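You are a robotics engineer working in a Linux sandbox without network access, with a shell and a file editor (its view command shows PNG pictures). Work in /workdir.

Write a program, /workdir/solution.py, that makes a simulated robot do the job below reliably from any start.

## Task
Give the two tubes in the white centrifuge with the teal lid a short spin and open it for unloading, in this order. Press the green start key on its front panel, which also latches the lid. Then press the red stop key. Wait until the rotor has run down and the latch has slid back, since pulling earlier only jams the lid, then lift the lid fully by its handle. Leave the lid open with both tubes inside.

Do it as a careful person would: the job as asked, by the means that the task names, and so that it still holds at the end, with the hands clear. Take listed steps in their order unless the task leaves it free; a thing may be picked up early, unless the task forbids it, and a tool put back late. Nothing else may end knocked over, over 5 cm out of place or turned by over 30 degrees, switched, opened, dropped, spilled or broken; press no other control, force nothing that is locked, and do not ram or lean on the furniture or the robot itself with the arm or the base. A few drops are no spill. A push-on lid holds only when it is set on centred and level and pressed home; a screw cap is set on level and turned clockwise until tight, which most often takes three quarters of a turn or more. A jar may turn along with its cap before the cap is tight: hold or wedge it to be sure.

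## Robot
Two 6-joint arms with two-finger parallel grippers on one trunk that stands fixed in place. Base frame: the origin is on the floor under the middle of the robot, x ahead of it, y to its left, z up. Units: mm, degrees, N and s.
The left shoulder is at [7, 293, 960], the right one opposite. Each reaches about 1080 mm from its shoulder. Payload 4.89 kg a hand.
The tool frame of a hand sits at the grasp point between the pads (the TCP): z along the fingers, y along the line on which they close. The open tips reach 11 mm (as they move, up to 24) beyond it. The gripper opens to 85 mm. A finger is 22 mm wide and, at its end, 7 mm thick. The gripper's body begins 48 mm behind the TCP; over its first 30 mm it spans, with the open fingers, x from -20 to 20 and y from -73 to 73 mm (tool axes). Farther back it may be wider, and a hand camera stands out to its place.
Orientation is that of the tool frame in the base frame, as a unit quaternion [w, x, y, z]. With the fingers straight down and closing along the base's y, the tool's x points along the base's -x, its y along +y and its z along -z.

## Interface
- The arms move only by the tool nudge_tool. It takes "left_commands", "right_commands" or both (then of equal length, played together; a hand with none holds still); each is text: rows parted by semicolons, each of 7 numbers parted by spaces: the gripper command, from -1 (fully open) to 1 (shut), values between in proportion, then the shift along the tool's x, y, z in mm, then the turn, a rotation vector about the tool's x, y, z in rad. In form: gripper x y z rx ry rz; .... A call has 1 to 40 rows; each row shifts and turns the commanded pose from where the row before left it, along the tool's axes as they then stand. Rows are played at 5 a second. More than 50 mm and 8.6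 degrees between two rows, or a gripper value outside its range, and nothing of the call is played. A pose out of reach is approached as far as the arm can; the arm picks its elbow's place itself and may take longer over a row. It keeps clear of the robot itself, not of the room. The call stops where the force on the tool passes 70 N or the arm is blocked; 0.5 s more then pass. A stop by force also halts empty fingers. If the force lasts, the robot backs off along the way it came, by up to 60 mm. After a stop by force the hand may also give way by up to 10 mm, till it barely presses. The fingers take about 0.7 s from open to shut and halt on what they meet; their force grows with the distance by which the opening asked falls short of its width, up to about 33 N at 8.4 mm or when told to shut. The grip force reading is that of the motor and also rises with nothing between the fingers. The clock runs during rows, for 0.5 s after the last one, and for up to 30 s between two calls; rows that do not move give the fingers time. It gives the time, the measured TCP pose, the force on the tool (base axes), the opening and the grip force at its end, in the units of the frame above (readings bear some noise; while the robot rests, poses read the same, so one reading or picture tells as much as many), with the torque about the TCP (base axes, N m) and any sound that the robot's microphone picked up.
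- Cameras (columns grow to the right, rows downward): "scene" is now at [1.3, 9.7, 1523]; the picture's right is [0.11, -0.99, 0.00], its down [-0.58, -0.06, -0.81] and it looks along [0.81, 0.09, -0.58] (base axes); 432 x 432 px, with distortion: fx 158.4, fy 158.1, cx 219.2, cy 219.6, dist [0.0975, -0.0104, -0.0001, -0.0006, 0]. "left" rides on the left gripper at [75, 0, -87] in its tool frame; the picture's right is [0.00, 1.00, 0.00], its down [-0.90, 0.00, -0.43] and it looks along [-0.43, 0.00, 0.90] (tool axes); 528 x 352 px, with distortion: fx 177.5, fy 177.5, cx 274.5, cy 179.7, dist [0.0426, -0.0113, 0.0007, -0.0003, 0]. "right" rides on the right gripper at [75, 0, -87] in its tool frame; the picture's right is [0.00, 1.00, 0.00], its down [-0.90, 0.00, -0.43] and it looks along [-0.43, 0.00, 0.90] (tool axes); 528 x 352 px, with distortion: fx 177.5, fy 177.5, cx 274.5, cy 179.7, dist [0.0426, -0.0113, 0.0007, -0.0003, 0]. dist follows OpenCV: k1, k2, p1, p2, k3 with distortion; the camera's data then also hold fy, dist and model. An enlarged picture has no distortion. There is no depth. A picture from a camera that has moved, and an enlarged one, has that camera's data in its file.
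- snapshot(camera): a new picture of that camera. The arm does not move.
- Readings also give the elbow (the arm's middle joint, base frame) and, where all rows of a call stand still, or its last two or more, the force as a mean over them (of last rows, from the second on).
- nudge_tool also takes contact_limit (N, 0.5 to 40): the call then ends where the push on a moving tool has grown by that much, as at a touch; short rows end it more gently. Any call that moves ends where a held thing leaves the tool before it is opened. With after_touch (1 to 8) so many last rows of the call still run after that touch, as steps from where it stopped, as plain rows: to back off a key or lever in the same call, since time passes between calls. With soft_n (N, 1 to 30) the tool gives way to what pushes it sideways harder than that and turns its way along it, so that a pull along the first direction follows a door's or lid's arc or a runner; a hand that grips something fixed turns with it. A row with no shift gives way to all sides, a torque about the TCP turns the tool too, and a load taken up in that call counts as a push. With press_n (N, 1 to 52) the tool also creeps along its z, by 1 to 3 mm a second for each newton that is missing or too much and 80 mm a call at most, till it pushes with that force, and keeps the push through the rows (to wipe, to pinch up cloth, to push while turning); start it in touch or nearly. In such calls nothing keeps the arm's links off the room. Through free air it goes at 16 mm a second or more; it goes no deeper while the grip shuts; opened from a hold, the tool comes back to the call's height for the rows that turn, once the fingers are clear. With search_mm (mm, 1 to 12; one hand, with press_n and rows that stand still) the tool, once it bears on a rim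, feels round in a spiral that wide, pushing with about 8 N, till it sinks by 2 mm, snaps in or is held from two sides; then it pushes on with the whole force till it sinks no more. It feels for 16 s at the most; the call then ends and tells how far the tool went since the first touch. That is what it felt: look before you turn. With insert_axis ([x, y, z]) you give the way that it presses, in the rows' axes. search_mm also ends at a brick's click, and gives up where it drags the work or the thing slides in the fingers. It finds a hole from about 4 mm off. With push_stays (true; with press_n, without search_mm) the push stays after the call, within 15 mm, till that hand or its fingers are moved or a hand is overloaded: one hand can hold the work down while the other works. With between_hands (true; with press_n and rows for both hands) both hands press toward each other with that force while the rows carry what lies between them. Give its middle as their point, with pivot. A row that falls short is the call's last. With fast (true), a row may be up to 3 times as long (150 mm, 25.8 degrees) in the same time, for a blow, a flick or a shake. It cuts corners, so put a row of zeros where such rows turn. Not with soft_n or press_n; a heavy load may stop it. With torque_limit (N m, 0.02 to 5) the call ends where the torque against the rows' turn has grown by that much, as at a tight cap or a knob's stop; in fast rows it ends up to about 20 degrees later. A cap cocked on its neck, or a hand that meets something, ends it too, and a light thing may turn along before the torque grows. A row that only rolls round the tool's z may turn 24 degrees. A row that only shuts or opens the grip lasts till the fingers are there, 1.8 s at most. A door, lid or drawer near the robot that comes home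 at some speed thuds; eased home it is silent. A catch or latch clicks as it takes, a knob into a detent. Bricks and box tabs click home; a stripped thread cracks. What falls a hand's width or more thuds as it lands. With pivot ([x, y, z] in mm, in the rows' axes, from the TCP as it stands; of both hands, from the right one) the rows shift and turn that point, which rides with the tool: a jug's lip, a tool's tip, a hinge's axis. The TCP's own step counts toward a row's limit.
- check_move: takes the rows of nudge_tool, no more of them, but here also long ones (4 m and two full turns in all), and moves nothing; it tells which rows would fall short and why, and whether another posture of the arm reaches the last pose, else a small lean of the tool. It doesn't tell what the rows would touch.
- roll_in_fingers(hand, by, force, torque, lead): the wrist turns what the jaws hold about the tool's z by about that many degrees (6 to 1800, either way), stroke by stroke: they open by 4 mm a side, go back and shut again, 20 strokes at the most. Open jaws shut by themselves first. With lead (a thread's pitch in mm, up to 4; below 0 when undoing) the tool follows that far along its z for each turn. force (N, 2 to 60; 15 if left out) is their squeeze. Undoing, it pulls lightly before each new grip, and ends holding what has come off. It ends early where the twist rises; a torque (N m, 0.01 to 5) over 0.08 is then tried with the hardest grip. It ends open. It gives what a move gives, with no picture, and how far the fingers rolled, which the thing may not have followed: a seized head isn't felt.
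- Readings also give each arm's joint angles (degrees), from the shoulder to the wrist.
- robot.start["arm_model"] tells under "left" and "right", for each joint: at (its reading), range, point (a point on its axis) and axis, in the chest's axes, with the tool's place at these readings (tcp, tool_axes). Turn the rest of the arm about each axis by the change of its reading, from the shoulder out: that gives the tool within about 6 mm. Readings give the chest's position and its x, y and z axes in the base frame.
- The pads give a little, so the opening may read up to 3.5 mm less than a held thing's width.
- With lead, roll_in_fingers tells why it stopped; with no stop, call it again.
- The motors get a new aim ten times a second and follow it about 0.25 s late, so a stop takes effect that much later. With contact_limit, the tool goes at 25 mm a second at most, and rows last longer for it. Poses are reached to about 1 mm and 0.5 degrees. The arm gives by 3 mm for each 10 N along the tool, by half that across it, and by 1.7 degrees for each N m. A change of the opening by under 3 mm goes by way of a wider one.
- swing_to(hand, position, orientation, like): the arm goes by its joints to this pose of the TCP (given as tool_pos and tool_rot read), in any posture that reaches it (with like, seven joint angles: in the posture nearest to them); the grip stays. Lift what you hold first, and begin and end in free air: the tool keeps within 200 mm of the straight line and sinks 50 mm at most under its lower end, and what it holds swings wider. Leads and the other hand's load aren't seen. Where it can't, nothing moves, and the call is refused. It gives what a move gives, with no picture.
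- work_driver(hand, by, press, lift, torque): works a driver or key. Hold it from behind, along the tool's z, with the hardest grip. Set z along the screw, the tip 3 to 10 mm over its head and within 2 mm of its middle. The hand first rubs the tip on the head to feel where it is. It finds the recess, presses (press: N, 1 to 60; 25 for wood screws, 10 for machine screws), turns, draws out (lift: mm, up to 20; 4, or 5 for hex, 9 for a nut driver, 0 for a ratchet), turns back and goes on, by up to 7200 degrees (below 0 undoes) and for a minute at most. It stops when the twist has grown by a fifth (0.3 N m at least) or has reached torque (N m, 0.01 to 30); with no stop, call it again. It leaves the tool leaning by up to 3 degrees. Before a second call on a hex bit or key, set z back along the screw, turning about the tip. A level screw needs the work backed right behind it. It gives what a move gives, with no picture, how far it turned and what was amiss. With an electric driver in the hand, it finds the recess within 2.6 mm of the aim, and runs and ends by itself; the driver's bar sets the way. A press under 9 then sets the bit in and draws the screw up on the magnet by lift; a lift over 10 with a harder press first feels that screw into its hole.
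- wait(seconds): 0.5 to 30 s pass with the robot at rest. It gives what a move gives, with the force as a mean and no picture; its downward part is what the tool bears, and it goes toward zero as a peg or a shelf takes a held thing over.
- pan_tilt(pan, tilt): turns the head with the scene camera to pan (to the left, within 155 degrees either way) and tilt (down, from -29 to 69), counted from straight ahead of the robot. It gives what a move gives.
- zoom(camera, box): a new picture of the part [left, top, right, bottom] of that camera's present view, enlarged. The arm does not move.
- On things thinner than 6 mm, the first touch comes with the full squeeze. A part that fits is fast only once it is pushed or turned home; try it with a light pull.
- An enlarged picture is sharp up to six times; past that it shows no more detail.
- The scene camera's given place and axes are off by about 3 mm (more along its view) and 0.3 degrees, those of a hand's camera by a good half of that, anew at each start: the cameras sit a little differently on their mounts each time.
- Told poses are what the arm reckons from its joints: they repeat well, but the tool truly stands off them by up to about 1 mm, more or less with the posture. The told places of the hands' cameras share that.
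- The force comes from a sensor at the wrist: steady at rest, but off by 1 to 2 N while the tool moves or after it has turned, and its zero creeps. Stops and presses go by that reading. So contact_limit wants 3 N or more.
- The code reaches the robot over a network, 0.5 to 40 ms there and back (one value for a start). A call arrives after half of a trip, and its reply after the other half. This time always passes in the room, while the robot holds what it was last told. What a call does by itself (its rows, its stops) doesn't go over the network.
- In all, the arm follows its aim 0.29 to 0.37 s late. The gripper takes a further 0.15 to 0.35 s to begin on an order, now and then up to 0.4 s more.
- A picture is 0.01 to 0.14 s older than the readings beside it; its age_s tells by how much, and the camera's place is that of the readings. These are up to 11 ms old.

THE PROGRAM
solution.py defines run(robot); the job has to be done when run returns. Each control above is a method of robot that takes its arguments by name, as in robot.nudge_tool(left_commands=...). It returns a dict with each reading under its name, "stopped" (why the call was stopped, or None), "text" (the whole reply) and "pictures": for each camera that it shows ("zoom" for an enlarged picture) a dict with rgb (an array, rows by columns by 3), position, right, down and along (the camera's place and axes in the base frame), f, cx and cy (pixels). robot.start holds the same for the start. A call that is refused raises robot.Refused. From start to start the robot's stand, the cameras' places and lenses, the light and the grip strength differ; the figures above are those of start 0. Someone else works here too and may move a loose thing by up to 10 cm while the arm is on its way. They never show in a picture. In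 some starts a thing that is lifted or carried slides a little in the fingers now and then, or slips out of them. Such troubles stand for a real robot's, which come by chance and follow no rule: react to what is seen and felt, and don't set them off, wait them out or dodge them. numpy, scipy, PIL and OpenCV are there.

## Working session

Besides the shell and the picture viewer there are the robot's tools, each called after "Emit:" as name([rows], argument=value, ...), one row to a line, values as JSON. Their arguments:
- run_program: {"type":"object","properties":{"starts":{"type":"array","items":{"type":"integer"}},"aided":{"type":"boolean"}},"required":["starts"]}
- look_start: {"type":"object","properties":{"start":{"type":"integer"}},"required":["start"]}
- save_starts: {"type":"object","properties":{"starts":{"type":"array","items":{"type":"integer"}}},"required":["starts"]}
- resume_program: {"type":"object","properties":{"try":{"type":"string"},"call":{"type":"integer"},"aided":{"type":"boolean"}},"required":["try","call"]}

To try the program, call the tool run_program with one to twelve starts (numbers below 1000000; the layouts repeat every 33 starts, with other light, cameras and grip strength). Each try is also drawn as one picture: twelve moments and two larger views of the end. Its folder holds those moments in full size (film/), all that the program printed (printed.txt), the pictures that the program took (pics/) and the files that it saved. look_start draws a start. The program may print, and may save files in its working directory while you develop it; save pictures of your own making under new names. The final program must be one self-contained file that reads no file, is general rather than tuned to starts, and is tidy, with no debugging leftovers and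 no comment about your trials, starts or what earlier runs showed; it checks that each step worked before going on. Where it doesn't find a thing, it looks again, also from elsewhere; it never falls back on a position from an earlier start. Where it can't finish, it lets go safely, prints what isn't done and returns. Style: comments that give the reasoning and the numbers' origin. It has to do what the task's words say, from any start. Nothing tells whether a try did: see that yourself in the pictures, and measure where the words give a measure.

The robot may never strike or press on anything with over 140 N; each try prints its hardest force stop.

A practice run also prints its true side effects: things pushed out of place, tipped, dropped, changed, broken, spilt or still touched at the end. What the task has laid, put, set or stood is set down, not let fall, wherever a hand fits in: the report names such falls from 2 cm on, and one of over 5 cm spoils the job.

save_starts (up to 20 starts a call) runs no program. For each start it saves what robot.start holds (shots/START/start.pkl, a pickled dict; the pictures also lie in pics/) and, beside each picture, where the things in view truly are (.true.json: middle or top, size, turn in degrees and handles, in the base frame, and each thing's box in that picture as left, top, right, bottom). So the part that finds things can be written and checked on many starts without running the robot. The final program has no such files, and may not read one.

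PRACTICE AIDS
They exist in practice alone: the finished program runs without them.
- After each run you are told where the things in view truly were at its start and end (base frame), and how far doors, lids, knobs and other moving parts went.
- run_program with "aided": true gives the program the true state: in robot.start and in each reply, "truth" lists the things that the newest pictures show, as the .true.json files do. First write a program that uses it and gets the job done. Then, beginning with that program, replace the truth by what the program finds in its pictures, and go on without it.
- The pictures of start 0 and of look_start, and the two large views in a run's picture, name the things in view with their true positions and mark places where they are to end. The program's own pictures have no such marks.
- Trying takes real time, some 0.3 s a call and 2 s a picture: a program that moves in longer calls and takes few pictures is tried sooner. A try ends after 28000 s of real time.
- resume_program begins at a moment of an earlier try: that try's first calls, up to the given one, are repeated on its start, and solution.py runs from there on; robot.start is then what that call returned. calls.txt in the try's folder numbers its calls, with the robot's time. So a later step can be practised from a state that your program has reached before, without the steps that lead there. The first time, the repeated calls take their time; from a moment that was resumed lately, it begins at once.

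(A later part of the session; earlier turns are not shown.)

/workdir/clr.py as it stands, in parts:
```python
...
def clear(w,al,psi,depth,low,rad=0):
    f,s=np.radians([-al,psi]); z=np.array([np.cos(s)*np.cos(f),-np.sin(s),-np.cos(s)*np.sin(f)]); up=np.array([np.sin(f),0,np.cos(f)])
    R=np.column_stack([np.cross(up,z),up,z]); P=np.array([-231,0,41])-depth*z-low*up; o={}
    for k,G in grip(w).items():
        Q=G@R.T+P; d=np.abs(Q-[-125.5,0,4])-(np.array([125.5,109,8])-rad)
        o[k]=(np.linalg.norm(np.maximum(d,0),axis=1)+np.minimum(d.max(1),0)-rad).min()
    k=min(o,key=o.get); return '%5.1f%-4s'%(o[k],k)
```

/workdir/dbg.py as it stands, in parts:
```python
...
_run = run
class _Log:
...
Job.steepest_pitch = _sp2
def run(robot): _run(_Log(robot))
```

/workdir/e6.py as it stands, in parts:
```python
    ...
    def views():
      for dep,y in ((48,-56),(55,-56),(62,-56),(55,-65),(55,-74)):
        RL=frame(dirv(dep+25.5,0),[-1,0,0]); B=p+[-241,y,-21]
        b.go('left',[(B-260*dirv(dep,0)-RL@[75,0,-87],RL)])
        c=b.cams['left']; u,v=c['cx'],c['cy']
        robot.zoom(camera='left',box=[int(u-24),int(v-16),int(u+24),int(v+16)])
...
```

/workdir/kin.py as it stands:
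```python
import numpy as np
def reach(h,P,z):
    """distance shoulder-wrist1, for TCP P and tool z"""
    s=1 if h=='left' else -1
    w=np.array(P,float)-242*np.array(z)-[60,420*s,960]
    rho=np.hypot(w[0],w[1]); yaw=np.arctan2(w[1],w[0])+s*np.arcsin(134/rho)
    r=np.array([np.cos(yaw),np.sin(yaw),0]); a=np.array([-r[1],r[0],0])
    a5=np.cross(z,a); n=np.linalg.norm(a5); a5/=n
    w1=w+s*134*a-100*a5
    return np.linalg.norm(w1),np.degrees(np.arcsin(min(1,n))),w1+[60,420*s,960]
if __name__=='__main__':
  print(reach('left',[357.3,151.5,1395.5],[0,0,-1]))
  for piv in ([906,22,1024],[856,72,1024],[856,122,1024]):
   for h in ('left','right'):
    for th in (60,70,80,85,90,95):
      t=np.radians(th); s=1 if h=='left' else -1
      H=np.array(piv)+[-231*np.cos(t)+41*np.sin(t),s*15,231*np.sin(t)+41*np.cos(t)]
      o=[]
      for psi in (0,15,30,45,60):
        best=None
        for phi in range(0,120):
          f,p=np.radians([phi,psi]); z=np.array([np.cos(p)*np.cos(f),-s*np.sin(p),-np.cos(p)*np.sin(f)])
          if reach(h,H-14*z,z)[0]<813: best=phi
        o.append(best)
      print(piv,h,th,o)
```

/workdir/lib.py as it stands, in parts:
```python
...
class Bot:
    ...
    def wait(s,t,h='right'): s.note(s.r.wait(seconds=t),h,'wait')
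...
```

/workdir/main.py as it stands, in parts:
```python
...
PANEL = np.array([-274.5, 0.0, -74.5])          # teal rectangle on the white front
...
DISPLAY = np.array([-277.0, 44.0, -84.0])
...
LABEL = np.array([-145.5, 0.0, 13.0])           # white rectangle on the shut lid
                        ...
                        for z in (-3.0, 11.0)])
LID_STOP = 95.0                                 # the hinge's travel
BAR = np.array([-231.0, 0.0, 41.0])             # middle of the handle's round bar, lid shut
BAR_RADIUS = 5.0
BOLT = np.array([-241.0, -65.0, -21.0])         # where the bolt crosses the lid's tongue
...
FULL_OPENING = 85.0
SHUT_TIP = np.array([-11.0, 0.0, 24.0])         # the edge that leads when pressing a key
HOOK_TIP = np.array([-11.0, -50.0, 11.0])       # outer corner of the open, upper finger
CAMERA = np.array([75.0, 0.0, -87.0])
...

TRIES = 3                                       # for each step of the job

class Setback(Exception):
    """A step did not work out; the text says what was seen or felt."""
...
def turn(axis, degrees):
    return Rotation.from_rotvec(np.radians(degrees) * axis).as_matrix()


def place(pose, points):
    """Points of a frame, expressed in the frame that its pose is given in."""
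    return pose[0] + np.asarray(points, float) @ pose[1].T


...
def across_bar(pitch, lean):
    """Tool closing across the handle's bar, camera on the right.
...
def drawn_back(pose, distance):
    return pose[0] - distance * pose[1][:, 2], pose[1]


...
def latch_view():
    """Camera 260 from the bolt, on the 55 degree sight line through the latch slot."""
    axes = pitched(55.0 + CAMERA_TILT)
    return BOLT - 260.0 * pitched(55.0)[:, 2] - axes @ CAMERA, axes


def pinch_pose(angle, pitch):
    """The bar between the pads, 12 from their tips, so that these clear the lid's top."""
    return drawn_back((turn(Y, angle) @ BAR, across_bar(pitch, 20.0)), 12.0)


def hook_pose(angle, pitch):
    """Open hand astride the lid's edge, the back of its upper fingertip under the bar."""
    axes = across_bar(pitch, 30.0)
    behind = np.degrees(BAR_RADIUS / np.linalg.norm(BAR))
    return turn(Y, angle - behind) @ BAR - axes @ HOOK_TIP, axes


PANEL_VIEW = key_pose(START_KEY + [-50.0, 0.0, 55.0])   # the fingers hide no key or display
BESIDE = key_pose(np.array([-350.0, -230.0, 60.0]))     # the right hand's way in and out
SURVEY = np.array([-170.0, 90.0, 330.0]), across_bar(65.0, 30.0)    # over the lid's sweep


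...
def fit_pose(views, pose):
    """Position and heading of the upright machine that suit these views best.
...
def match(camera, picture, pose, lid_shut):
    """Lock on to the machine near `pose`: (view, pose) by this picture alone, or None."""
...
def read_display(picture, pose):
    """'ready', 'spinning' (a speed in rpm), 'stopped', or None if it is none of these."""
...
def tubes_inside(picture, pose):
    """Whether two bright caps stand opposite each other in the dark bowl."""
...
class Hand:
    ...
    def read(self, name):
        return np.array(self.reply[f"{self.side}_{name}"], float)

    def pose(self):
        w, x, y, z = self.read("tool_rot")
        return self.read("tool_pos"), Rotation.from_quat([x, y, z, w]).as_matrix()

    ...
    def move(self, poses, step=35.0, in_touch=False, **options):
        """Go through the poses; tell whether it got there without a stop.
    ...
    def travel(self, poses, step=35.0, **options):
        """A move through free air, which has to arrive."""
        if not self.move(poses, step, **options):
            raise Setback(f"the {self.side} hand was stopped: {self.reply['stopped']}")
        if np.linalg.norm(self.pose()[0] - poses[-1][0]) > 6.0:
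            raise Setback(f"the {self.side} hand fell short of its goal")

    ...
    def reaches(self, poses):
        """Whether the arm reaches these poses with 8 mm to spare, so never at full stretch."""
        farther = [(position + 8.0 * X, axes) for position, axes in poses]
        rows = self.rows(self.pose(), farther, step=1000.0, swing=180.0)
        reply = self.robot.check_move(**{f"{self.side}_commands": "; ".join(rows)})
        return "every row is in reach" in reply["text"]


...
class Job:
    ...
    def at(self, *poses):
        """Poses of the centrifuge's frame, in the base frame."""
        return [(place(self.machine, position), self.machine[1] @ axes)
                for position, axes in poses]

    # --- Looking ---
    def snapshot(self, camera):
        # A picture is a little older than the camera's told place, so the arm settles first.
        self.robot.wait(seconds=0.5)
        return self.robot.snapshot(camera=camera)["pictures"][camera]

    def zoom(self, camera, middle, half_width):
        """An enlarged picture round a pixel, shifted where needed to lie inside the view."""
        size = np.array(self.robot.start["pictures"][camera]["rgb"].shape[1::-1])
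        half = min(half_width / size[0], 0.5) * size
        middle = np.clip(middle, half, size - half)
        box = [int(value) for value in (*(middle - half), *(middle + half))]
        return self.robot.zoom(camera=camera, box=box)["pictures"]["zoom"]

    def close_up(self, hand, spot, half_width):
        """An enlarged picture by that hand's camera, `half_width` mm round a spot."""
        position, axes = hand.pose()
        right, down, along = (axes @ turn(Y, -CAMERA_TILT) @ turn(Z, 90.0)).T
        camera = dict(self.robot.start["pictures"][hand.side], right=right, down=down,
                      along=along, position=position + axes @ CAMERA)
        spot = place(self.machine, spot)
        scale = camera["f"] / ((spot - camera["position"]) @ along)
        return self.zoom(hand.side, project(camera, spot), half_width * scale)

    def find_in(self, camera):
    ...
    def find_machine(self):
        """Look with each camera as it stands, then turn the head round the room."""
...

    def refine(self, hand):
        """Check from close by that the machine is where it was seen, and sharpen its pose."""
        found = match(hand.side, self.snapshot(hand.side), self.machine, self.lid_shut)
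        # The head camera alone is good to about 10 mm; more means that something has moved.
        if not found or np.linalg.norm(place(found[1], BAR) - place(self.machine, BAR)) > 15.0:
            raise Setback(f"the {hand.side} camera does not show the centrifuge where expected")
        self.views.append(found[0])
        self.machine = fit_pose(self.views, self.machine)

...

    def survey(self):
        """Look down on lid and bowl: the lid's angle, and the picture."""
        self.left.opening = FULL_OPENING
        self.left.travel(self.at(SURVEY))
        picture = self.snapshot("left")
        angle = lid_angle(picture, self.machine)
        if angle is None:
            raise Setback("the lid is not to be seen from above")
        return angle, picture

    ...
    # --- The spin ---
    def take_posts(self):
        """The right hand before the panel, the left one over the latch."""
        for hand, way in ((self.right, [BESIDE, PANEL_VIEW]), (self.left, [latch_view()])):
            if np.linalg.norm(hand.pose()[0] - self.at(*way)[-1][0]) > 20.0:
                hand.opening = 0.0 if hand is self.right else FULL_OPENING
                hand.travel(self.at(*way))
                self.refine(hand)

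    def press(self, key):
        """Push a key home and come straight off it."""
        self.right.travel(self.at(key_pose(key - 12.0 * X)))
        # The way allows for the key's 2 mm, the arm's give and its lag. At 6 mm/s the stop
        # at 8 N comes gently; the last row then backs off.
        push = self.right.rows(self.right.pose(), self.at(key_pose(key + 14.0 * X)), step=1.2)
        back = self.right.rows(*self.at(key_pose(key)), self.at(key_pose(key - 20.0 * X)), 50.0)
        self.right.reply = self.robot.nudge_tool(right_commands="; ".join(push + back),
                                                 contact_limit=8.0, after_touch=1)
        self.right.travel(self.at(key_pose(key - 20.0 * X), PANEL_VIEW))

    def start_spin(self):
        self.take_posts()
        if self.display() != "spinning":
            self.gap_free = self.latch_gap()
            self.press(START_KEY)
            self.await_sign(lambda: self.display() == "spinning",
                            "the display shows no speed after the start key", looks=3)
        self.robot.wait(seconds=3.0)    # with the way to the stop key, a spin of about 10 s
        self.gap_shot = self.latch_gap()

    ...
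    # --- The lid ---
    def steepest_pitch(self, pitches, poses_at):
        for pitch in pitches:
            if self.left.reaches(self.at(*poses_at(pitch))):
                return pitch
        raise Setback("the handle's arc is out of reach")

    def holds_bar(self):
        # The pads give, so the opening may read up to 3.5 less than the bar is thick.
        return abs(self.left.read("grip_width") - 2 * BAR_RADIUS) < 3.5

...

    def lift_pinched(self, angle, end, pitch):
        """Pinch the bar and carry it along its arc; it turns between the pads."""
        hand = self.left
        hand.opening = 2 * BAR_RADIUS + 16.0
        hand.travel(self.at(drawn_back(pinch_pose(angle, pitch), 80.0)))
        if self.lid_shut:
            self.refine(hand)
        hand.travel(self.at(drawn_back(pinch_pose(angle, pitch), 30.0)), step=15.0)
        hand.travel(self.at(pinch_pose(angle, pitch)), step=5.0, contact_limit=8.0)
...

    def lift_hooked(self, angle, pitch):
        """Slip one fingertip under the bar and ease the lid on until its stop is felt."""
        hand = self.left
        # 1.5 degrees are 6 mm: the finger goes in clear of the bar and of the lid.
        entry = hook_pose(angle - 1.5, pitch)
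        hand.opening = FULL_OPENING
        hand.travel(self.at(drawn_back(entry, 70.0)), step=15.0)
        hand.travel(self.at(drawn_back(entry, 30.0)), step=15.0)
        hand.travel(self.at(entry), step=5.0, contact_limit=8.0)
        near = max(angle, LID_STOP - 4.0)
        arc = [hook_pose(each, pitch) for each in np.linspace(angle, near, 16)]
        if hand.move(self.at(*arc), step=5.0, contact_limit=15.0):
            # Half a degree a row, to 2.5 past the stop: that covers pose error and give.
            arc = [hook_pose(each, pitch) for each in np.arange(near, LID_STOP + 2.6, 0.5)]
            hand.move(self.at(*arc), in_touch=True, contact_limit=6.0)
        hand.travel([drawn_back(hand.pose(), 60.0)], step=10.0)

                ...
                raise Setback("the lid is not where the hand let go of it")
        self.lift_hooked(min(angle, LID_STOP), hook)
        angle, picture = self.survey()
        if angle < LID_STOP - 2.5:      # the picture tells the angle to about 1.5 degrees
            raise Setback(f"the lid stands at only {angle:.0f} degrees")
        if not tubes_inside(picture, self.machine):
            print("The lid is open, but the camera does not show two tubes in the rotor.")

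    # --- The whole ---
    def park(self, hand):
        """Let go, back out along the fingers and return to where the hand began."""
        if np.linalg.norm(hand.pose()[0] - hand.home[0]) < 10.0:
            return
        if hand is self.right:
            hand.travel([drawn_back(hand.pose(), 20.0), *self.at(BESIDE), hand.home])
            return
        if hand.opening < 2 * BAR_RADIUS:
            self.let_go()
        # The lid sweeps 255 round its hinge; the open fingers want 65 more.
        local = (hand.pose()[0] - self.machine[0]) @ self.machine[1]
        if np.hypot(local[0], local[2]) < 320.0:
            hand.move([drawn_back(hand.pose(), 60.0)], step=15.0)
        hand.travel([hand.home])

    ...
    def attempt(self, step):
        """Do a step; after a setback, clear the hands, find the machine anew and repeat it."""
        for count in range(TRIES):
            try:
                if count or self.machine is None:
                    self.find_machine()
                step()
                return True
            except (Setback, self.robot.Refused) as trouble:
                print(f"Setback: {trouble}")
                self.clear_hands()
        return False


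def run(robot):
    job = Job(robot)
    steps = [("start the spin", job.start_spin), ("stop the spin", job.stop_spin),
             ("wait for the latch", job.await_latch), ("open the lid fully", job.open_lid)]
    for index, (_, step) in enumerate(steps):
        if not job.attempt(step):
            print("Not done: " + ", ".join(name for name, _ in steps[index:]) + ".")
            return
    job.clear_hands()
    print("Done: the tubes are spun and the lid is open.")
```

View /workdir/pics/a.png

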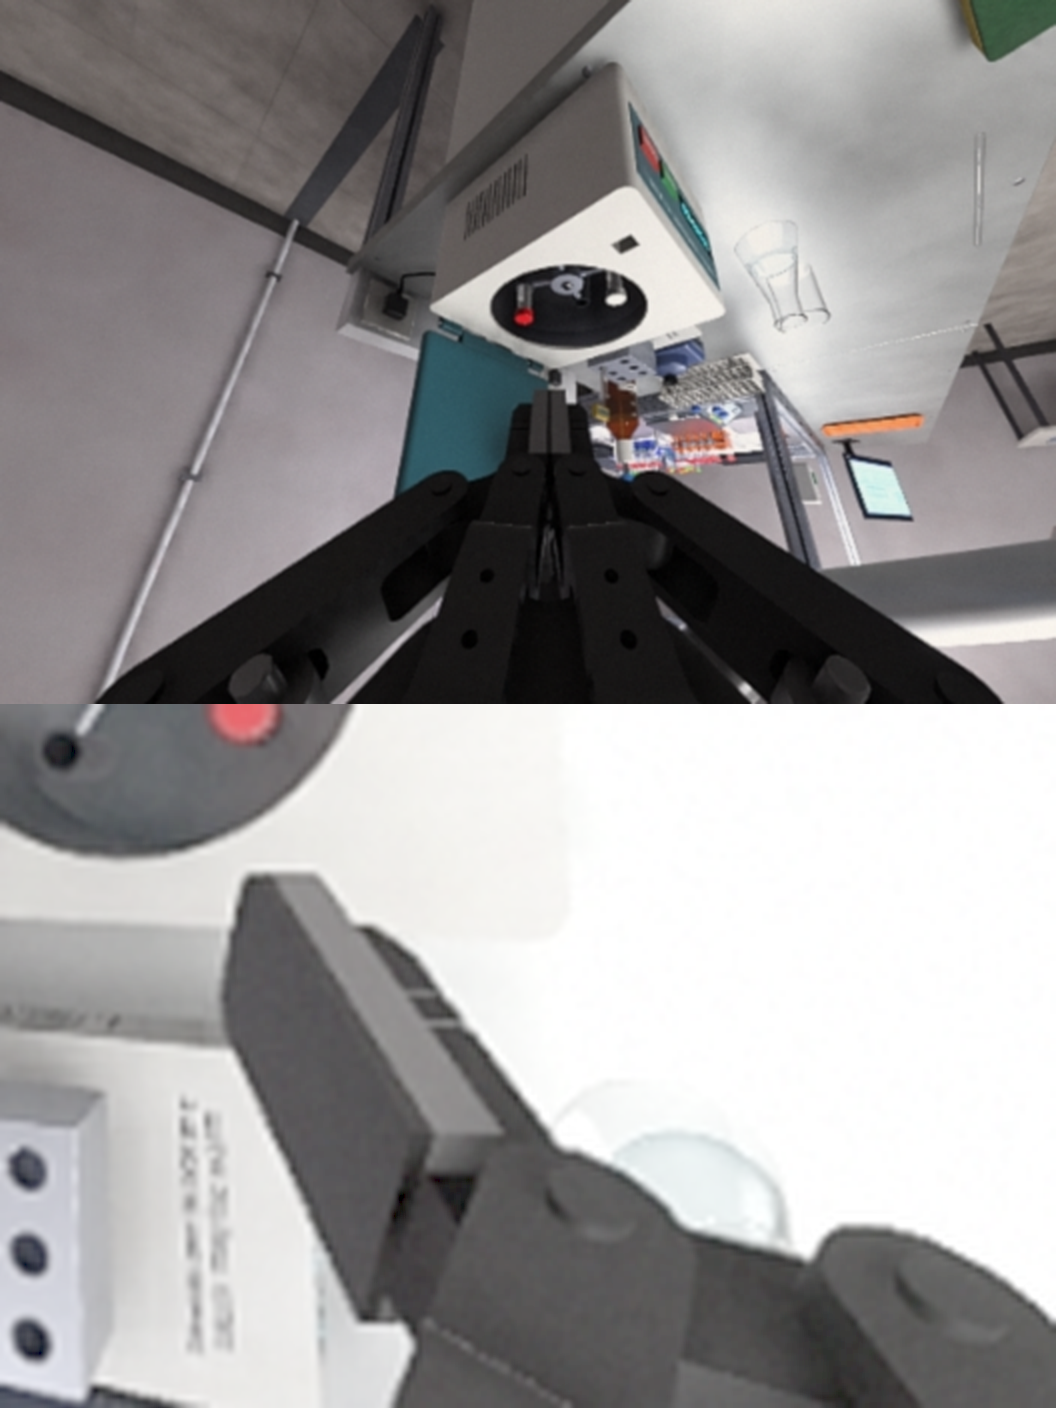

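```bash
cd /workdir && python3 - <<'EOF'
from clr import *
for psi in (20,30,40):
  for depth in (3,6,9,12,15):
    print(psi,depth,[clear(85,al,psi,depth,55,6) for al in (-20,-10,0,10,20,25,30,34,37,40)], 'entry',[clear(85,al,psi,depth,55+7,6) for al in (-10,0,10,20)])
EOF
python3 kin.py | grep left
```

```text
20 3 [' 13.3pad ', ' 14.7pad ', ' 16.5pad ', ' 13.4spr ', '  7.0spr ', '  3.7spr ', '  0.4spr ', ' -2.2spr ', ' -4.1spr ', ' -5.9spr '] entry ['  7.8pad ', '  9.5pad ', '  6.5pad ', '  1.8spr ']
20 6 [' 14.3pad ', ' 15.2pad ', ' 16.5pad ', ' 13.5pad ', '  8.9spr ', '  5.6spr ', '  2.3spr ', ' -0.3spr ', ' -2.2spr ', ' -4.2spr '] entry ['  8.3pad ', '  9.5pad ', '  6.5pad ', '  2.6pad ']
20 9 [' 15.3pad ', ' 15.7pad ', ' 16.5pad ', ' 13.5pad ', '  9.6pad ', '  7.3pad ', '  4.2spr ', '  1.6spr ', ' -0.4spr ', ' -2.3spr '] entry ['  8.8pad ', '  9.5pad ', '  6.5pad ', '  2.6pad ']
20 12 [' 16.2pad ', ' 16.2pad ', ' 16.5pad ', ' 13.5pad ', '  9.6pad ', '  7.3pad ', '  4.8pad ', '  2.7pad ', '  1.0pad ', ' -0.7pad '] entry ['  9.3pad ', '  9.5pad ', '  6.5pad ', '  2.6pad ']
20 15 [' 17.2pad ', ' 16.7pad ', ' 16.5pad ', ' 13.5pad ', '  9.6pad ', '  7.3pad ', '  4.8pad ', '  2.7pad ', '  1.0pad ', ' -0.7pad '] entry ['  9.8pad ', '  9.5pad ', '  6.5pad ', '  2.6pad ']
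30 3 [' 12.9pad ', ' 14.5pad ', ' 15.3spr ', '  9.1spr ', '  2.7spr ', ' -0.6spr ', ' -3.9spr ', ' -6.3spr ', ' -7.9spr ', ' -7.6spr '] entry ['  7.6pad ', '  9.5pad ', '  4.1spr ', ' -2.4spr ']
30 6 [' 13.8pad ', ' 15.0pad ', ' 16.5pad ', ' 10.9spr ', '  4.5spr ', '  1.2spr ', ' -2.1spr ', ' -4.7spr ', ' -6.6spr ', ' -7.8spr '] entry ['  8.1pad ', '  9.5pad ', '  5.9spr ', ' -0.6spr ']
30 9 [' 14.7pad ', ' 15.4pad ', ' 16.5pad ', ' 12.7spr ', '  6.3spr ', '  3.0spr ', ' -0.3spr ', ' -2.9spr ', ' -4.8spr ', ' -6.7spr '] entry ['  8.5pad ', '  9.5pad ', '  6.5pad ', '  1.2spr ']
30 12 [' 15.6pad ', ' 15.9pad ', ' 16.5pad ', ' 13.5pad ', '  8.1spr ', '  4.8spr ', '  1.5spr ', ' -1.1spr ', ' -3.0spr ', ' -5.0spr '] entry ['  9.0pad ', '  9.5pad ', '  6.5pad ', '  2.6pad ']
30 15 [' 16.5pad ', ' 16.3pad ', ' 16.5pad ', ' 13.5pad ', '  9.6pad ', '  6.6spr ', '  3.3spr ', '  0.7spr ', ' -1.2spr ', ' -3.2spr '] entry ['  9.4pad ', '  9.5pad ', '  6.5pad ', '  2.6pad ']
40 3 [' 12.7pad ', ' 14.4pad ', ' 10.0spr ', '  3.7spr ', ' -2.9spr ', ' -6.0spr ', ' -7.6spr ', ' -7.7spr ', ' -7.8spr ', ' -8.0spr '] entry ['  7.5pad ', '  5.2spr ', ' -1.1spr ', ' -7.1spr ']
40 6 [' 13.5pad ', ' 14.8pad ', ' 11.7spr ', '  5.3spr ', ' -1.2spr ', ' -4.5spr ', ' -7.4spr ', ' -7.8spr ', ' -7.7spr ', ' -7.7spr '] entry ['  7.9pad ', '  6.9spr ', '  0.6spr ', ' -5.9spr ']
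40 9 [' 14.3pad ', ' 15.2pad ', ' 13.4spr ', '  7.0spr ', '  0.5spr ', ' -2.8spr ', ' -6.0spr ', ' -7.8spr ', ' -7.9spr ', ' -7.7spr '] entry ['  8.3pad ', '  8.6spr ', '  2.3spr ', ' -4.2spr ']
40 12 [' 15.0pad ', ' 15.6pad ', ' 15.1spr ', '  8.7spr ', '  2.2spr ', ' -1.1spr ', ' -4.3spr ', ' -6.8spr ', ' -7.6spr ', ' -8.0spr '] entry ['  8.7pad ', '  9.5pad ', '  4.0spr ', ' -2.5spr ']
40 15 [' 15.8pad ', ' 16.0pad ', ' 16.5pad ', ' 10.4spr ', '  3.9spr ', '  0.6spr ', ' -2.7spr ', ' -5.2spr ', ' -7.1spr ', ' -7.7spr '] entry ['  9.1pad ', '  9.5pad ', '  5.7spr ', ' -0.8spr ']
[906, 22, 1024] left 60 [65, 71, 79, 87, 100]
[906, 22, 1024] left 70 [57, 63, 69, 76, 85]
[906, 22, 1024] left 80 [49, 55, 60, 65, 71]
[906, 22, 1024] left 85 [45, 51, 56, 60, 63]
[906, 22, 1024] left 90 [41, 47, 51, 54, 54]
[906, 22, 1024] left 95 [36, 43, 47, 48, 44]
[856, 72, 1024] left 60 [77, 83, 91, 101, 115]
[856, 72, 1024] left 70 [69, 75, 82, 90, 101]
[856, 72, 1024] left 80 [62, 68, 73, 80, 88]
[856, 72, 1024] left 85 [59, 64, 70, 75, 82]
[856, 72, 1024] left 90 [56, 61, 66, 71, 77]
[856, 72, 1024] left 95 [53, 58, 62, 67, 71]
[856, 122, 1024] left 60 [81, 86, 93, 101, 114]
[856, 122, 1024] left 70 [73, 78, 84, 91, 100]
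[856, 122, 1024] left 80 [66, 71, 76, 81, 88]
[856, 122, 1024] left 85 [63, 67, 72, 77, 82]
[856, 122, 1024] left 90 [60, 64, 68, 72, 77]
[856, 122, 1024] left 95 [57, 61, 65, 68, 71]
```

```bash
cd /workdir && cp main.py main_v1.py && python3 - <<'EOF'
s=open('main.py').read()
def rep(a,b):
    global s
    assert s.count(a)==1,(s.count(a),a)
    s=s.replace(a,b)
def between(a,b,new):
    global s
    i=s.index(a); j=s.index(b,i); s=s[:i]+new+s[j:]
rep("HOOK_TIP = np.array([-11.0, -50.0, 11.0])       # outer corner of the open, upper finger",
    "HOOK_TIP = np.array([-11.0, -42.5, 11.0])       # leading corner of the open, upper pad")
between("def hook_pose(","PANEL_VIEW =",'''def hook_pose(angle, pitch):
    """Open hand astride the lid's edge, the back of its upper fingertip under the bar.

    The pad's corner runs 10 inside the bar's arc: deep enough not to slip off, yet so
    shallow that the linkage clears the lid's edge until the lid is 35 degrees past the tool.
    """
    axes = across_bar(pitch, 30.0)
    return turn(Y, angle) @ (BAR + [8.5, 10.0, -9.5]) - axes @ HOOK_TIP, axes


''')
between("    def snapshot(self, camera):","    def zoom(",'''    def snapshot(self, camera):
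        self.robot.wait(seconds=SETTLE)
        return self.robot.snapshot(camera=camera)["pictures"][camera]

''')
rep('''TRIES = 3 ''','''SETTLE = 0.5        # a picture is older than the camera's told place, so the arm rests first
TRIES = 3 ''')
rep("TRIES = 3                                       # for each step of the job","TRIES = 3           # for each step of the job")
rep('''        scale = camera["f"] / ((spot - camera["position"]) @ along)
''','''        scale = camera["f"] / ((spot - camera["position"]) @ along)
        self.robot.wait(seconds=SETTLE)
''')
between("    def refine(self, hand):","    def survey(",'''    def refine(self, hand, spot, half_width):
        """Check from close by that the machine is where it was seen, and sharpen its pose."""
        picture = self.close_up(hand, spot, half_width)
        found = match(hand.side, picture, self.machine, self.lid_shut)
        # The head camera alone is good to about 10 mm; more means that something has moved.
        if not found or np.linalg.norm(place(found[1], BAR) - place(self.machine, BAR)) > 15.0:
            raise Setback(f"the {hand.side} camera does not show the centrifuge where expected")
        self.views.append(found[0])
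        self.machine = fit_pose(self.views, self.machine)

    def locate(self):
        """Find the machine from afar, then measure it with the right hand before its panel."""
        self.find_machine()
        self.right.opening = 0.0
        self.right.travel(self.at(BESIDE, PANEL_VIEW))
        self.refine(self.right, PANEL, 140.0)

    def display(self):
        return read_display(self.close_up(self.right, DISPLAY, 70.0), self.machine)

    def latch_gap(self):
        post = self.at(latch_view())
        if np.linalg.norm(self.left.pose()[0] - post[0][0]) > 20.0:
            self.left.opening = FULL_OPENING
            self.left.travel(post)
            self.refine(self.left, BAR, 180.0)      # this view takes in panel and label
        return latch_gap(self.close_up(self.left, BOLT, 60.0), self.machine)

''')
between("    def take_posts(self):","    def press(","")
rep('''        """Push a key home and come straight off it."""
''','''        """Push a key home and come straight off it."""
        self.refine(self.right, PANEL, 140.0)
''')
s=s.replace("        self.take_posts()\n","")
rep("            self.refine(hand)\n","            self.refine(hand, LABEL, 130.0)\n")
between("    def steepest_pitch(","    def holds_bar(",'''    def steepest_pitch(self, most, poses_at):
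        """The steepest pitch, up to `most`, at which the left arm reaches these poses."""
        for pitch in np.arange(most, 50.0, -1.0):
            if self.left.reaches(self.at(*poses_at(pitch))):
                return pitch
        raise Setback("the handle's arc is out of reach")

''')
rep('''    def lift_pinched(self, angle, end, pitch):''','''    def lift_pinched(self, angle, end, pitch):''')
between("    def lift_hooked(","    # --- The whole",'''    def lift_hooked(self, angle):
        """Slip one fingertip under the bar and ease the lid on until its stop is felt."""
        hand = self.left
        first = self.steepest_pitch(angle + 4.0, lambda pitch: [
            drawn_back(hook_pose(angle, pitch), 70.0), hook_pose(angle, pitch)])
        last = self.steepest_pitch(first, lambda pitch: [hook_pose(LID_STOP, pitch)])
        # 2 degrees are 8 mm: the finger goes in midway between the bar and the lid.
        entry = hook_pose(angle - 2.0, first)
        hand.travel(self.at(drawn_back(entry, 70.0), drawn_back(entry, 40.0)), step=15.0)
        hand.travel(self.at(entry), step=5.0, contact_limit=8.0)
        near = max(angle, LID_STOP - 4.0)
        arc = [hook_pose(*each) for each in np.linspace((angle, first), (near, last), 16)]
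        if hand.move(self.at(*arc), step=5.0, contact_limit=15.0):
            # Half a degree a row, to 2.5 past the stop: that covers pose error and give.
            arc = [hook_pose(each, last) for each in np.linspace(near, LID_STOP + 2.5, 14)]
            hand.move(self.at(*arc), in_touch=True, contact_limit=6.0)
        hand.travel([drawn_back(hand.pose(), 60.0)], step=10.0)

    def open_lid(self):
        """Open the lid by its handle, in two holds.

        The handle ends up behind the lid, where the arm can point down only so steeply.
        A pinch has to end 10 degrees before the lid lines up with the tool, or the finger's
        linkage meets the lid's edge. The stiff hinge then holds the lid while the hand
        changes to a hook, which clears the edge for another 45 degrees.
        """
        self.park(self.right)
        angle = 0.0 if self.lid_shut else self.survey()[0]
        pitch = self.steepest_pitch(80.0, lambda pitch: [
            pinch_pose(0.0, pitch), pinch_pose(pitch - 10.0, pitch),
            drawn_back(pinch_pose(pitch - 10.0, pitch), 45.0)])
        change = pitch - 10.0
        if angle < change - 5.0:
            self.lift_pinched(angle, change, pitch)
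            angle = self.survey()[0]
        if angle < change - 5.0:
            raise Setback(f"the lid came up to only {angle:.0f} degrees")
        if angle < FULLY_OPEN:
            self.lift_hooked(angle)
        angle, picture = self.survey()
        if angle < FULLY_OPEN:
            raise Setback(f"the lid stands at only {angle:.0f} degrees")
        if not tubes_inside(picture, self.machine):
            print("The lid is open, but the camera does not show two tubes in the rotor.")

''')
rep('''LID_STOP = 95.0                                 # the hinge's travel
''','''LID_STOP = 95.0                                 # the hinge's travel
FULLY_OPEN = LID_STOP - 2.5                     # as a picture tells it, within 1.5 degrees
''')
between("        # The lid sweeps 255","        hand.travel([hand.home])",'''        # The lid sweeps 255 round its hinge and the fingertips want 30 more. They point
        # at the hinge only roughly, so they go back by half as much again as they are inside.
        local = (hand.pose()[0] - self.machine[0]) @ self.machine[1]
        inside = 285.0 - np.hypot(local[0], local[2])
        if inside > 0.0:
            hand.move([drawn_back(hand.pose(), 1.5 * inside)], step=10.0)
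''')
rep('''                    self.find_machine()
                step()''','''                    self.locate()
                step()''')
open('main.py','w').write(s)
EOF
cat main.py dbg.py > solution.py; python3 -c "import solution"
cat > show.sh <<'EOF'
#!/bin/bash
# show.sh dir pattern
sed -e 's/stopped in row \([0-9]*\) ([a-z ]*): the force on the tool changed by as much as was asked; the commanded pose now lies on the row.s line, as far along as the tool got/TOUCH \1/g' -e 's/stop None \[\] \[\]//' $1/printed.txt | grep -v "wait {\|zoom {\|snapshot {" | cut -c1-220
EOF
chmod +x show.sh
python3 - <<'EOF'
s=open('/workdir/dbg.py').read()
s=s.replace("def run(robot): _run(_Log(robot))","""def run(robot):
    import contextlib, io
    b = io.StringIO()
    try:
        with contextlib.redirect_stdout(b): _run(_Log(robot))
    finally:
        open('log.txt', 'w').write(b.getvalue())
        print('\\n'.join(l for l in b.getvalue().split('\\n') if l[:1].isalpha()))""")
open('/workdir/dbg.py','w').write(s)
EOF
sed -i 's/printed.txt/log.txt/' show.sh; cat main.py dbg.py > solution.py
```

```text
(no output)
```

Emit:
run_program(starts=[3,4,5,6,7,8,9,10,11])

```text
start 3: the program ran to its end; ended at 215 s after 168 calls; force stops 0; side effects: none; picture: runs/012_start3/film.png
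truly, at the start (base frame, mm): centrifuge start key middle [628.0, -13.0, 940.0], slid to -0.0 (shut 0.0, open 2.0); centrifuge stop key middle [628.0, -56.0, 940.0], slid to -0.0 (shut 0.0, open 2.0); centrifuge lid middle [779.0, 22.0, 1028.0], turned to -0.0 degrees (shut 0.0, open 95.0)
truly, at the end (base frame, mm): centrifuge start key middle [628.0, -13.0, 940.0], slid to -0.0 (shut 0.0, open 2.0); centrifuge stop key middle [628.0, -56.0, 940.0], slid to -0.0 (shut 0.0, open 2.0); centrifuge lid middle [779.0, 22.0, 1028.0], turned to -0.0 degrees (shut 0.0, open 95.0)
truly, parts that move: centrifuge start key slides from 0 (shut) to 2 (open) mm: -0 at the start, -0 to -0 on the way, -0 at the end; centrifuge stop key slides from 0 (shut) to 2 (open) mm: -0 at the start, -0 to -0 on the way, -0 at the end; centrifuge lid turns from 0 (shut) to 95 (open) degrees: -0 at the start, -0 to -0 on the way, -0 at the end; heater key slides from 0 (shut) to 2 (open) mm: -0 at the start, -0 to -0 on the way, -0 at the end; centrifuge lock bolt slides from 0 (shut) to 18 (open) mm: 18 at the start, 18 to 18 on the way, 18 at the end
Setback: the display does not show STOPPED after the stop key
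Setback: the display does not show STOPPED after the stop key
Setback: the display does not show STOPPED after the stop key
Not done: stop the spin, wait for the latch, open the lid fully.

start 4: the program ran to its end; ended at 211 s after 168 calls; force stops 0; side effects: none; picture: runs/012_start4/film.png
truly, at the start (base frame, mm): centrifuge start key middle [578.0, 87.0, 940.0], slid to -0.0 (shut 0.0, open 2.0); centrifuge stop key middle [578.0, 44.0, 940.0], slid to -0.0 (shut 0.0, open 2.0); centrifuge lid middle [729.0, 122.0, 1028.0], turned to -0.0 degrees (shut 0.0, open 95.0)
truly, at the end (base frame, mm): centrifuge start key middle [578.0, 87.0, 940.0], slid to -0.0 (shut 0.0, open 2.0); centrifuge stop key middle [578.0, 44.0, 940.0], slid to -0.0 (shut 0.0, open 2.0); centrifuge lid middle [729.0, 122.0, 1028.0], turned to -0.0 degrees (shut 0.0, open 95.0)
truly, parts that move: centrifuge start key slides from 0 (shut) to 2 (open) mm: -0 at the start, -0 to -0 on the way, -0 at the end; centrifuge stop key slides from 0 (shut) to 2 (open) mm: -0 at the start, -0 to -0 on the way, -0 at the end; centrifuge lid turns from 0 (shut) to 95 (open) degrees: -0 at the start, -0 to -0 on the way, -0 at the end; heater key slides from 0 (shut) to 2 (open) mm: -0 at the start, -0 to -0 on the way, -0 at the end; centrifuge lock bolt slides from 0 (shut) to 18 (open) mm: 18 at the start, 18 to 18 on the way, 18 at the end
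Setback: the display does not show STOPPED after the stop key
Setback: the display does not show STOPPED after the stop key
Setback: the display does not show STOPPED after the stop key
Not done: stop the spin, wait for the latch, open the lid fully.

start 5: the program ran to its end; ended at 214 s after 168 calls; force stops 0; side effects: none; picture: runs/012_start5/film.png
truly, at the start (base frame, mm): centrifuge start key middle [578.0, 37.0, 940.0], slid to -0.0 (shut 0.0, open 2.0); centrifuge stop key middle [578.0, -6.0, 940.0], slid to -0.0 (shut 0.0, open 2.0); centrifuge lid middle [729.0, 72.0, 1028.0], turned to -0.0 degrees (shut 0.0, open 95.0)
truly, at the end (base frame, mm): centrifuge start key middle [578.0, 37.0, 940.0], slid to -0.0 (shut 0.0, open 2.0); centrifuge stop key middle [578.0, -6.0, 940.0], slid to -0.0 (shut 0.0, open 2.0); centrifuge lid middle [729.0, 72.0, 1028.0], turned to -0.0 degrees (shut 0.0, open 95.0)
truly, parts that move: centrifuge start key slides from 0 (shut) to 2 (open) mm: -0 at the start, -0 to -0 on the way, -0 at the end; centrifuge stop key slides from 0 (shut) to 2 (open) mm: -0 at the start, -0 to -0 on the way, -0 at the end; centrifuge lid turns from 0 (shut) to 95 (open) degrees: -0 at the start, -0 to -0 on the way, -0 at the end; heater key slides from 0 (shut) to 2 (open) mm: -0 at the start, -0 to -0 on the way, -0 at the end; centrifuge lock bolt slides from 0 (shut) to 18 (open) mm: 18 at the start, 18 to 18 on the way, 18 at the end
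Setback: the display does not show STOPPED after the stop key
Setback: the display does not show STOPPED after the stop key
Setback: the display does not show STOPPED after the stop key
Not done: stop the spin, wait for the latch, open the lid fully.

start 6: the program ran to its end; ended at 126 s after 109 calls; force stops 0; side effects: none; picture: runs/012_start6/film.png
truly, at the start (base frame, mm): centrifuge start key middle [628.0, -13.0, 940.0], slid to -0.0 (shut 0.0, open 2.0); centrifuge stop key middle [628.0, -56.0, 940.0], slid to -0.0 (shut 0.0, open 2.0); centrifuge lid middle [779.0, 22.0, 1028.0], turned to -0.0 degrees (shut 0.0, open 95.0)
truly, at the end (base frame, mm): centrifuge start key middle [628.0, -13.0, 940.0], slid to -0.0 (shut 0.0, open 2.0); centrifuge stop key middle [628.0, -56.0, 940.0], slid to -0.0 (shut 0.0, open 2.0); centrifuge lid middle [921.0, 22.0, 1151.0], turned to 95.0 degrees (shut 0.0, open 95.0)
truly, parts that move: centrifuge start key slides from 0 (shut) to 2 (open) mm: -0 at the start, -0 to -0 on the way, -0 at the end; centrifuge stop key slides from 0 (shut) to 2 (open) mm: -0 at the start, -0 to -0 on the way, -0 at the end; centrifuge lid turns from 0 (shut) to 95 (open) degrees: -0 at the start, -0 to 95 on the way, 95 at the end; heater key slides from 0 (shut) to 2 (open) mm: -0 at the start, -0 to -0 on the way, -0 at the end; centrifuge lock bolt slides from 0 (shut) to 18 (open) mm: 18 at the start, 18 to 18 on the way, 18 at the end; centrifuge rotor turns from 0 (shut) to 360 (open) degrees: 5418 at the start, 5418 to 5418 on the way, 5418 at the end
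Setback: the left hand was stopped: stopped in row 9 (left hand): the force on the tool changed by as much as was asked; the commanded pose now lies on the row's line, as far along as the tool got
Done: the tubes are spun and the lid is open.

start 7: the program ran to its end; ended at 212 s after 168 calls; force stops 0; side effects: none; picture: runs/012_start7/film.png
truly, at the start (base frame, mm): centrifuge start key middle [578.0, 87.0, 940.0], slid to -0.0 (shut 0.0, open 2.0); centrifuge stop key middle [578.0, 44.0, 940.0], slid to -0.0 (shut 0.0, open 2.0); centrifuge lid middle [729.0, 122.0, 1028.0], turned to -0.0 degrees (shut 0.0, open 95.0)
truly, at the end (base frame, mm): centrifuge start key middle [578.0, 87.0, 940.0], slid to -0.0 (shut 0.0, open 2.0); centrifuge stop key middle [578.0, 44.0, 940.0], slid to -0.0 (shut 0.0, open 2.0); centrifuge lid middle [729.0, 122.0, 1028.0], turned to -0.0 degrees (shut 0.0, open 95.0)
truly, parts that move: centrifuge start key slides from 0 (shut) to 2 (open) mm: -0 at the start, -0 to -0 on the way, -0 at the end; centrifuge stop key slides from 0 (shut) to 2 (open) mm: -0 at the start, -0 to -0 on the way, -0 at the end; centrifuge lid turns from 0 (shut) to 95 (open) degrees: -0 at the start, -0 to -0 on the way, -0 at the end; heater key slides from 0 (shut) to 2 (open) mm: -0 at the start, -0 to -0 on the way, -0 at the end; centrifuge lock bolt slides from 0 (shut) to 18 (open) mm: 18 at the start, 18 to 18 on the way, 18 at the end
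Setback: the display does not show STOPPED after the stop key
Setback: the display does not show STOPPED after the stop key
Setback: the display does not show STOPPED after the stop key
Not done: stop the spin, wait for the latch, open the lid fully.

start 8: the program ran to its end; ended at 212 s after 168 calls; force stops 0; side effects: none; picture: runs/012_start8/film.png
truly, at the start (base frame, mm): centrifuge start key middle [578.0, 37.0, 940.0], slid to -0.0 (shut 0.0, open 2.0); centrifuge stop key middle [578.0, -6.0, 940.0], slid to -0.0 (shut 0.0, open 2.0); centrifuge lid middle [729.0, 72.0, 1028.0], turned to -0.0 degrees (shut 0.0, open 95.0)
truly, at the end (base frame, mm): centrifuge start key middle [578.0, 37.0, 940.0], slid to -0.0 (shut 0.0, open 2.0); centrifuge stop key middle [578.0, -6.0, 940.0], slid to -0.0 (shut 0.0, open 2.0); centrifuge lid middle [729.0, 72.0, 1028.0], turned to -0.0 degrees (shut 0.0, open 95.0)
truly, parts that move: centrifuge start key slides from 0 (shut) to 2 (open) mm: -0 at the start, -0 to -0 on the way, -0 at the end; centrifuge stop key slides from 0 (shut) to 2 (open) mm: -0 at the start, -0 to -0 on the way, -0 at the end; centrifuge lid turns from 0 (shut) to 95 (open) degrees: -0 at the start, -0 to -0 on the way, -0 at the end; heater key slides from 0 (shut) to 2 (open) mm: -0 at the start, -0 to -0 on the way, -0 at the end; centrifuge lock bolt slides from 0 (shut) to 18 (open) mm: 18 at the start, 18 to 18 on the way, 18 at the end
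Setback: the display does not show STOPPED after the stop key
Setback: the display does not show STOPPED after the stop key
Setback: the display does not show STOPPED after the stop key
Not done: stop the spin, wait for the latch, open the lid fully.

start 9: the program ran to its end; ended at 102 s after 77 calls; force stops 0; side effects: none; picture: runs/012_start9/film.png
truly, at the start (base frame, mm): centrifuge start key middle [628.0, -13.0, 940.0], slid to -0.0 (shut 0.0, open 2.0); centrifuge stop key middle [628.0, -56.0, 940.0], slid to -0.0 (shut 0.0, open 2.0); centrifuge lid middle [779.0, 22.0, 1028.0], turned to -0.0 degrees (shut 0.0, open 95.0)
truly, at the end (base frame, mm): centrifuge start key middle [628.0, -13.0, 940.0], slid to -0.0 (shut 0.0, open 2.0); centrifuge stop key middle [628.0, -56.0, 940.0], slid to -0.0 (shut 0.0, open 2.0); centrifuge lid middle [921.0, 22.0, 1151.0], turned to 95.0 degrees (shut 0.0, open 95.0)
truly, parts that move: centrifuge start key slides from 0 (shut) to 2 (open) mm: -0 at the start, -0 to -0 on the way, -0 at the end; centrifuge stop key slides from 0 (shut) to 2 (open) mm: -0 at the start, -0 to -0 on the way, -0 at the end; centrifuge lid turns from 0 (shut) to 95 (open) degrees: -0 at the start, -0 to 95 on the way, 95 at the end; heater key slides from 0 (shut) to 2 (open) mm: -0 at the start, -0 to -0 on the way, -0 at the end; centrifuge lock bolt slides from 0 (shut) to 18 (open) mm: 18 at the start, 18 to 18 on the way, 18 at the end; centrifuge rotor turns from 0 (shut) to 360 (open) degrees: 5454 at the start, 5454 to 5454 on the way, 5454 at the end
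Done: the tubes are spun and the lid is open.

start 10: the program ran to its end; ended at 103 s after 68 calls; force stops 0; side effects: none; picture: runs/012_start10/film.png
truly, at the start (base frame, mm): centrifuge start key middle [578.0, 87.0, 940.0], slid to -0.0 (shut 0.0, open 2.0); centrifuge stop key middle [578.0, 44.0, 940.0], slid to -0.0 (shut 0.0, open 2.0); centrifuge lid middle [729.0, 122.0, 1028.0], turned to -0.0 degrees (shut 0.0, open 95.0)
truly, at the end (base frame, mm): centrifuge start key middle [578.0, 87.0, 940.0], slid to -0.0 (shut 0.0, open 2.0); centrifuge stop key middle [578.0, 44.0, 940.0], slid to -0.0 (shut 0.0, open 2.0); centrifuge lid middle [871.0, 122.0, 1151.0], turned to 95.0 degrees (shut 0.0, open 95.0)
truly, parts that move: centrifuge start key slides from 0 (shut) to 2 (open) mm: -0 at the start, -0 to -0 on the way, -0 at the end; centrifuge stop key slides from 0 (shut) to 2 (open) mm: -0 at the start, -0 to -0 on the way, -0 at the end; centrifuge lid turns from 0 (shut) to 95 (open) degrees: -0 at the start, -0 to 95 on the way, 95 at the end; heater key slides from 0 (shut) to 2 (open) mm: -0 at the start, -0 to -0 on the way, -0 at the end; centrifuge lock bolt slides from 0 (shut) to 18 (open) mm: 18 at the start, 18 to 18 on the way, 18 at the end; centrifuge rotor turns from 0 (shut) to 360 (open) degrees: 5436 at the start, 5436 to 5436 on the way, 5436 at the end
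Done: the tubes are spun and the lid is open.

start 11: the program ran to its end; ended at 212 s after 168 calls; force stops 0; side effects: none; picture: runs/012_start11/film.png
truly, at the start (base frame, mm): centrifuge start key middle [578.0, 37.0, 940.0], slid to -0.0 (shut 0.0, open 2.0); centrifuge stop key middle [578.0, -6.0, 940.0], slid to -0.0 (shut 0.0, open 2.0); centrifuge lid middle [729.0, 72.0, 1028.0], turned to -0.0 degrees (shut 0.0, open 95.0)
truly, at the end (base frame, mm): centrifuge start key middle [578.0, 37.0, 940.0], slid to -0.0 (shut 0.0, open 2.0); centrifuge stop key middle [578.0, -6.0, 940.0], slid to -0.0 (shut 0.0, open 2.0); centrifuge lid middle [729.0, 72.0, 1028.0], turned to -0.0 degrees (shut 0.0, open 95.0)
truly, parts that move: centrifuge start key slides from 0 (shut) to 2 (open) mm: -0 at the start, -0 to -0 on the way, -0 at the end; centrifuge stop key slides from 0 (shut) to 2 (open) mm: -0 at the start, -0 to -0 on the way, -0 at the end; centrifuge lid turns from 0 (shut) to 95 (open) degrees: -0 at the start, -0 to -0 on the way, -0 at the end; heater key slides from 0 (shut) to 2 (open) mm: -0 at the start, -0 to -0 on the way, -0 at the end; centrifuge lock bolt slides from 0 (shut) to 18 (open) mm: 18 at the start, 18 to 18 on the way, 18 at the end
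Setback: the display does not show STOPPED after the stop key
Setback: the display does not show STOPPED after the stop key
Setback: the display does not show STOPPED after the stop key
Not done: stop the spin, wait for the latch, open the lid fully.
```

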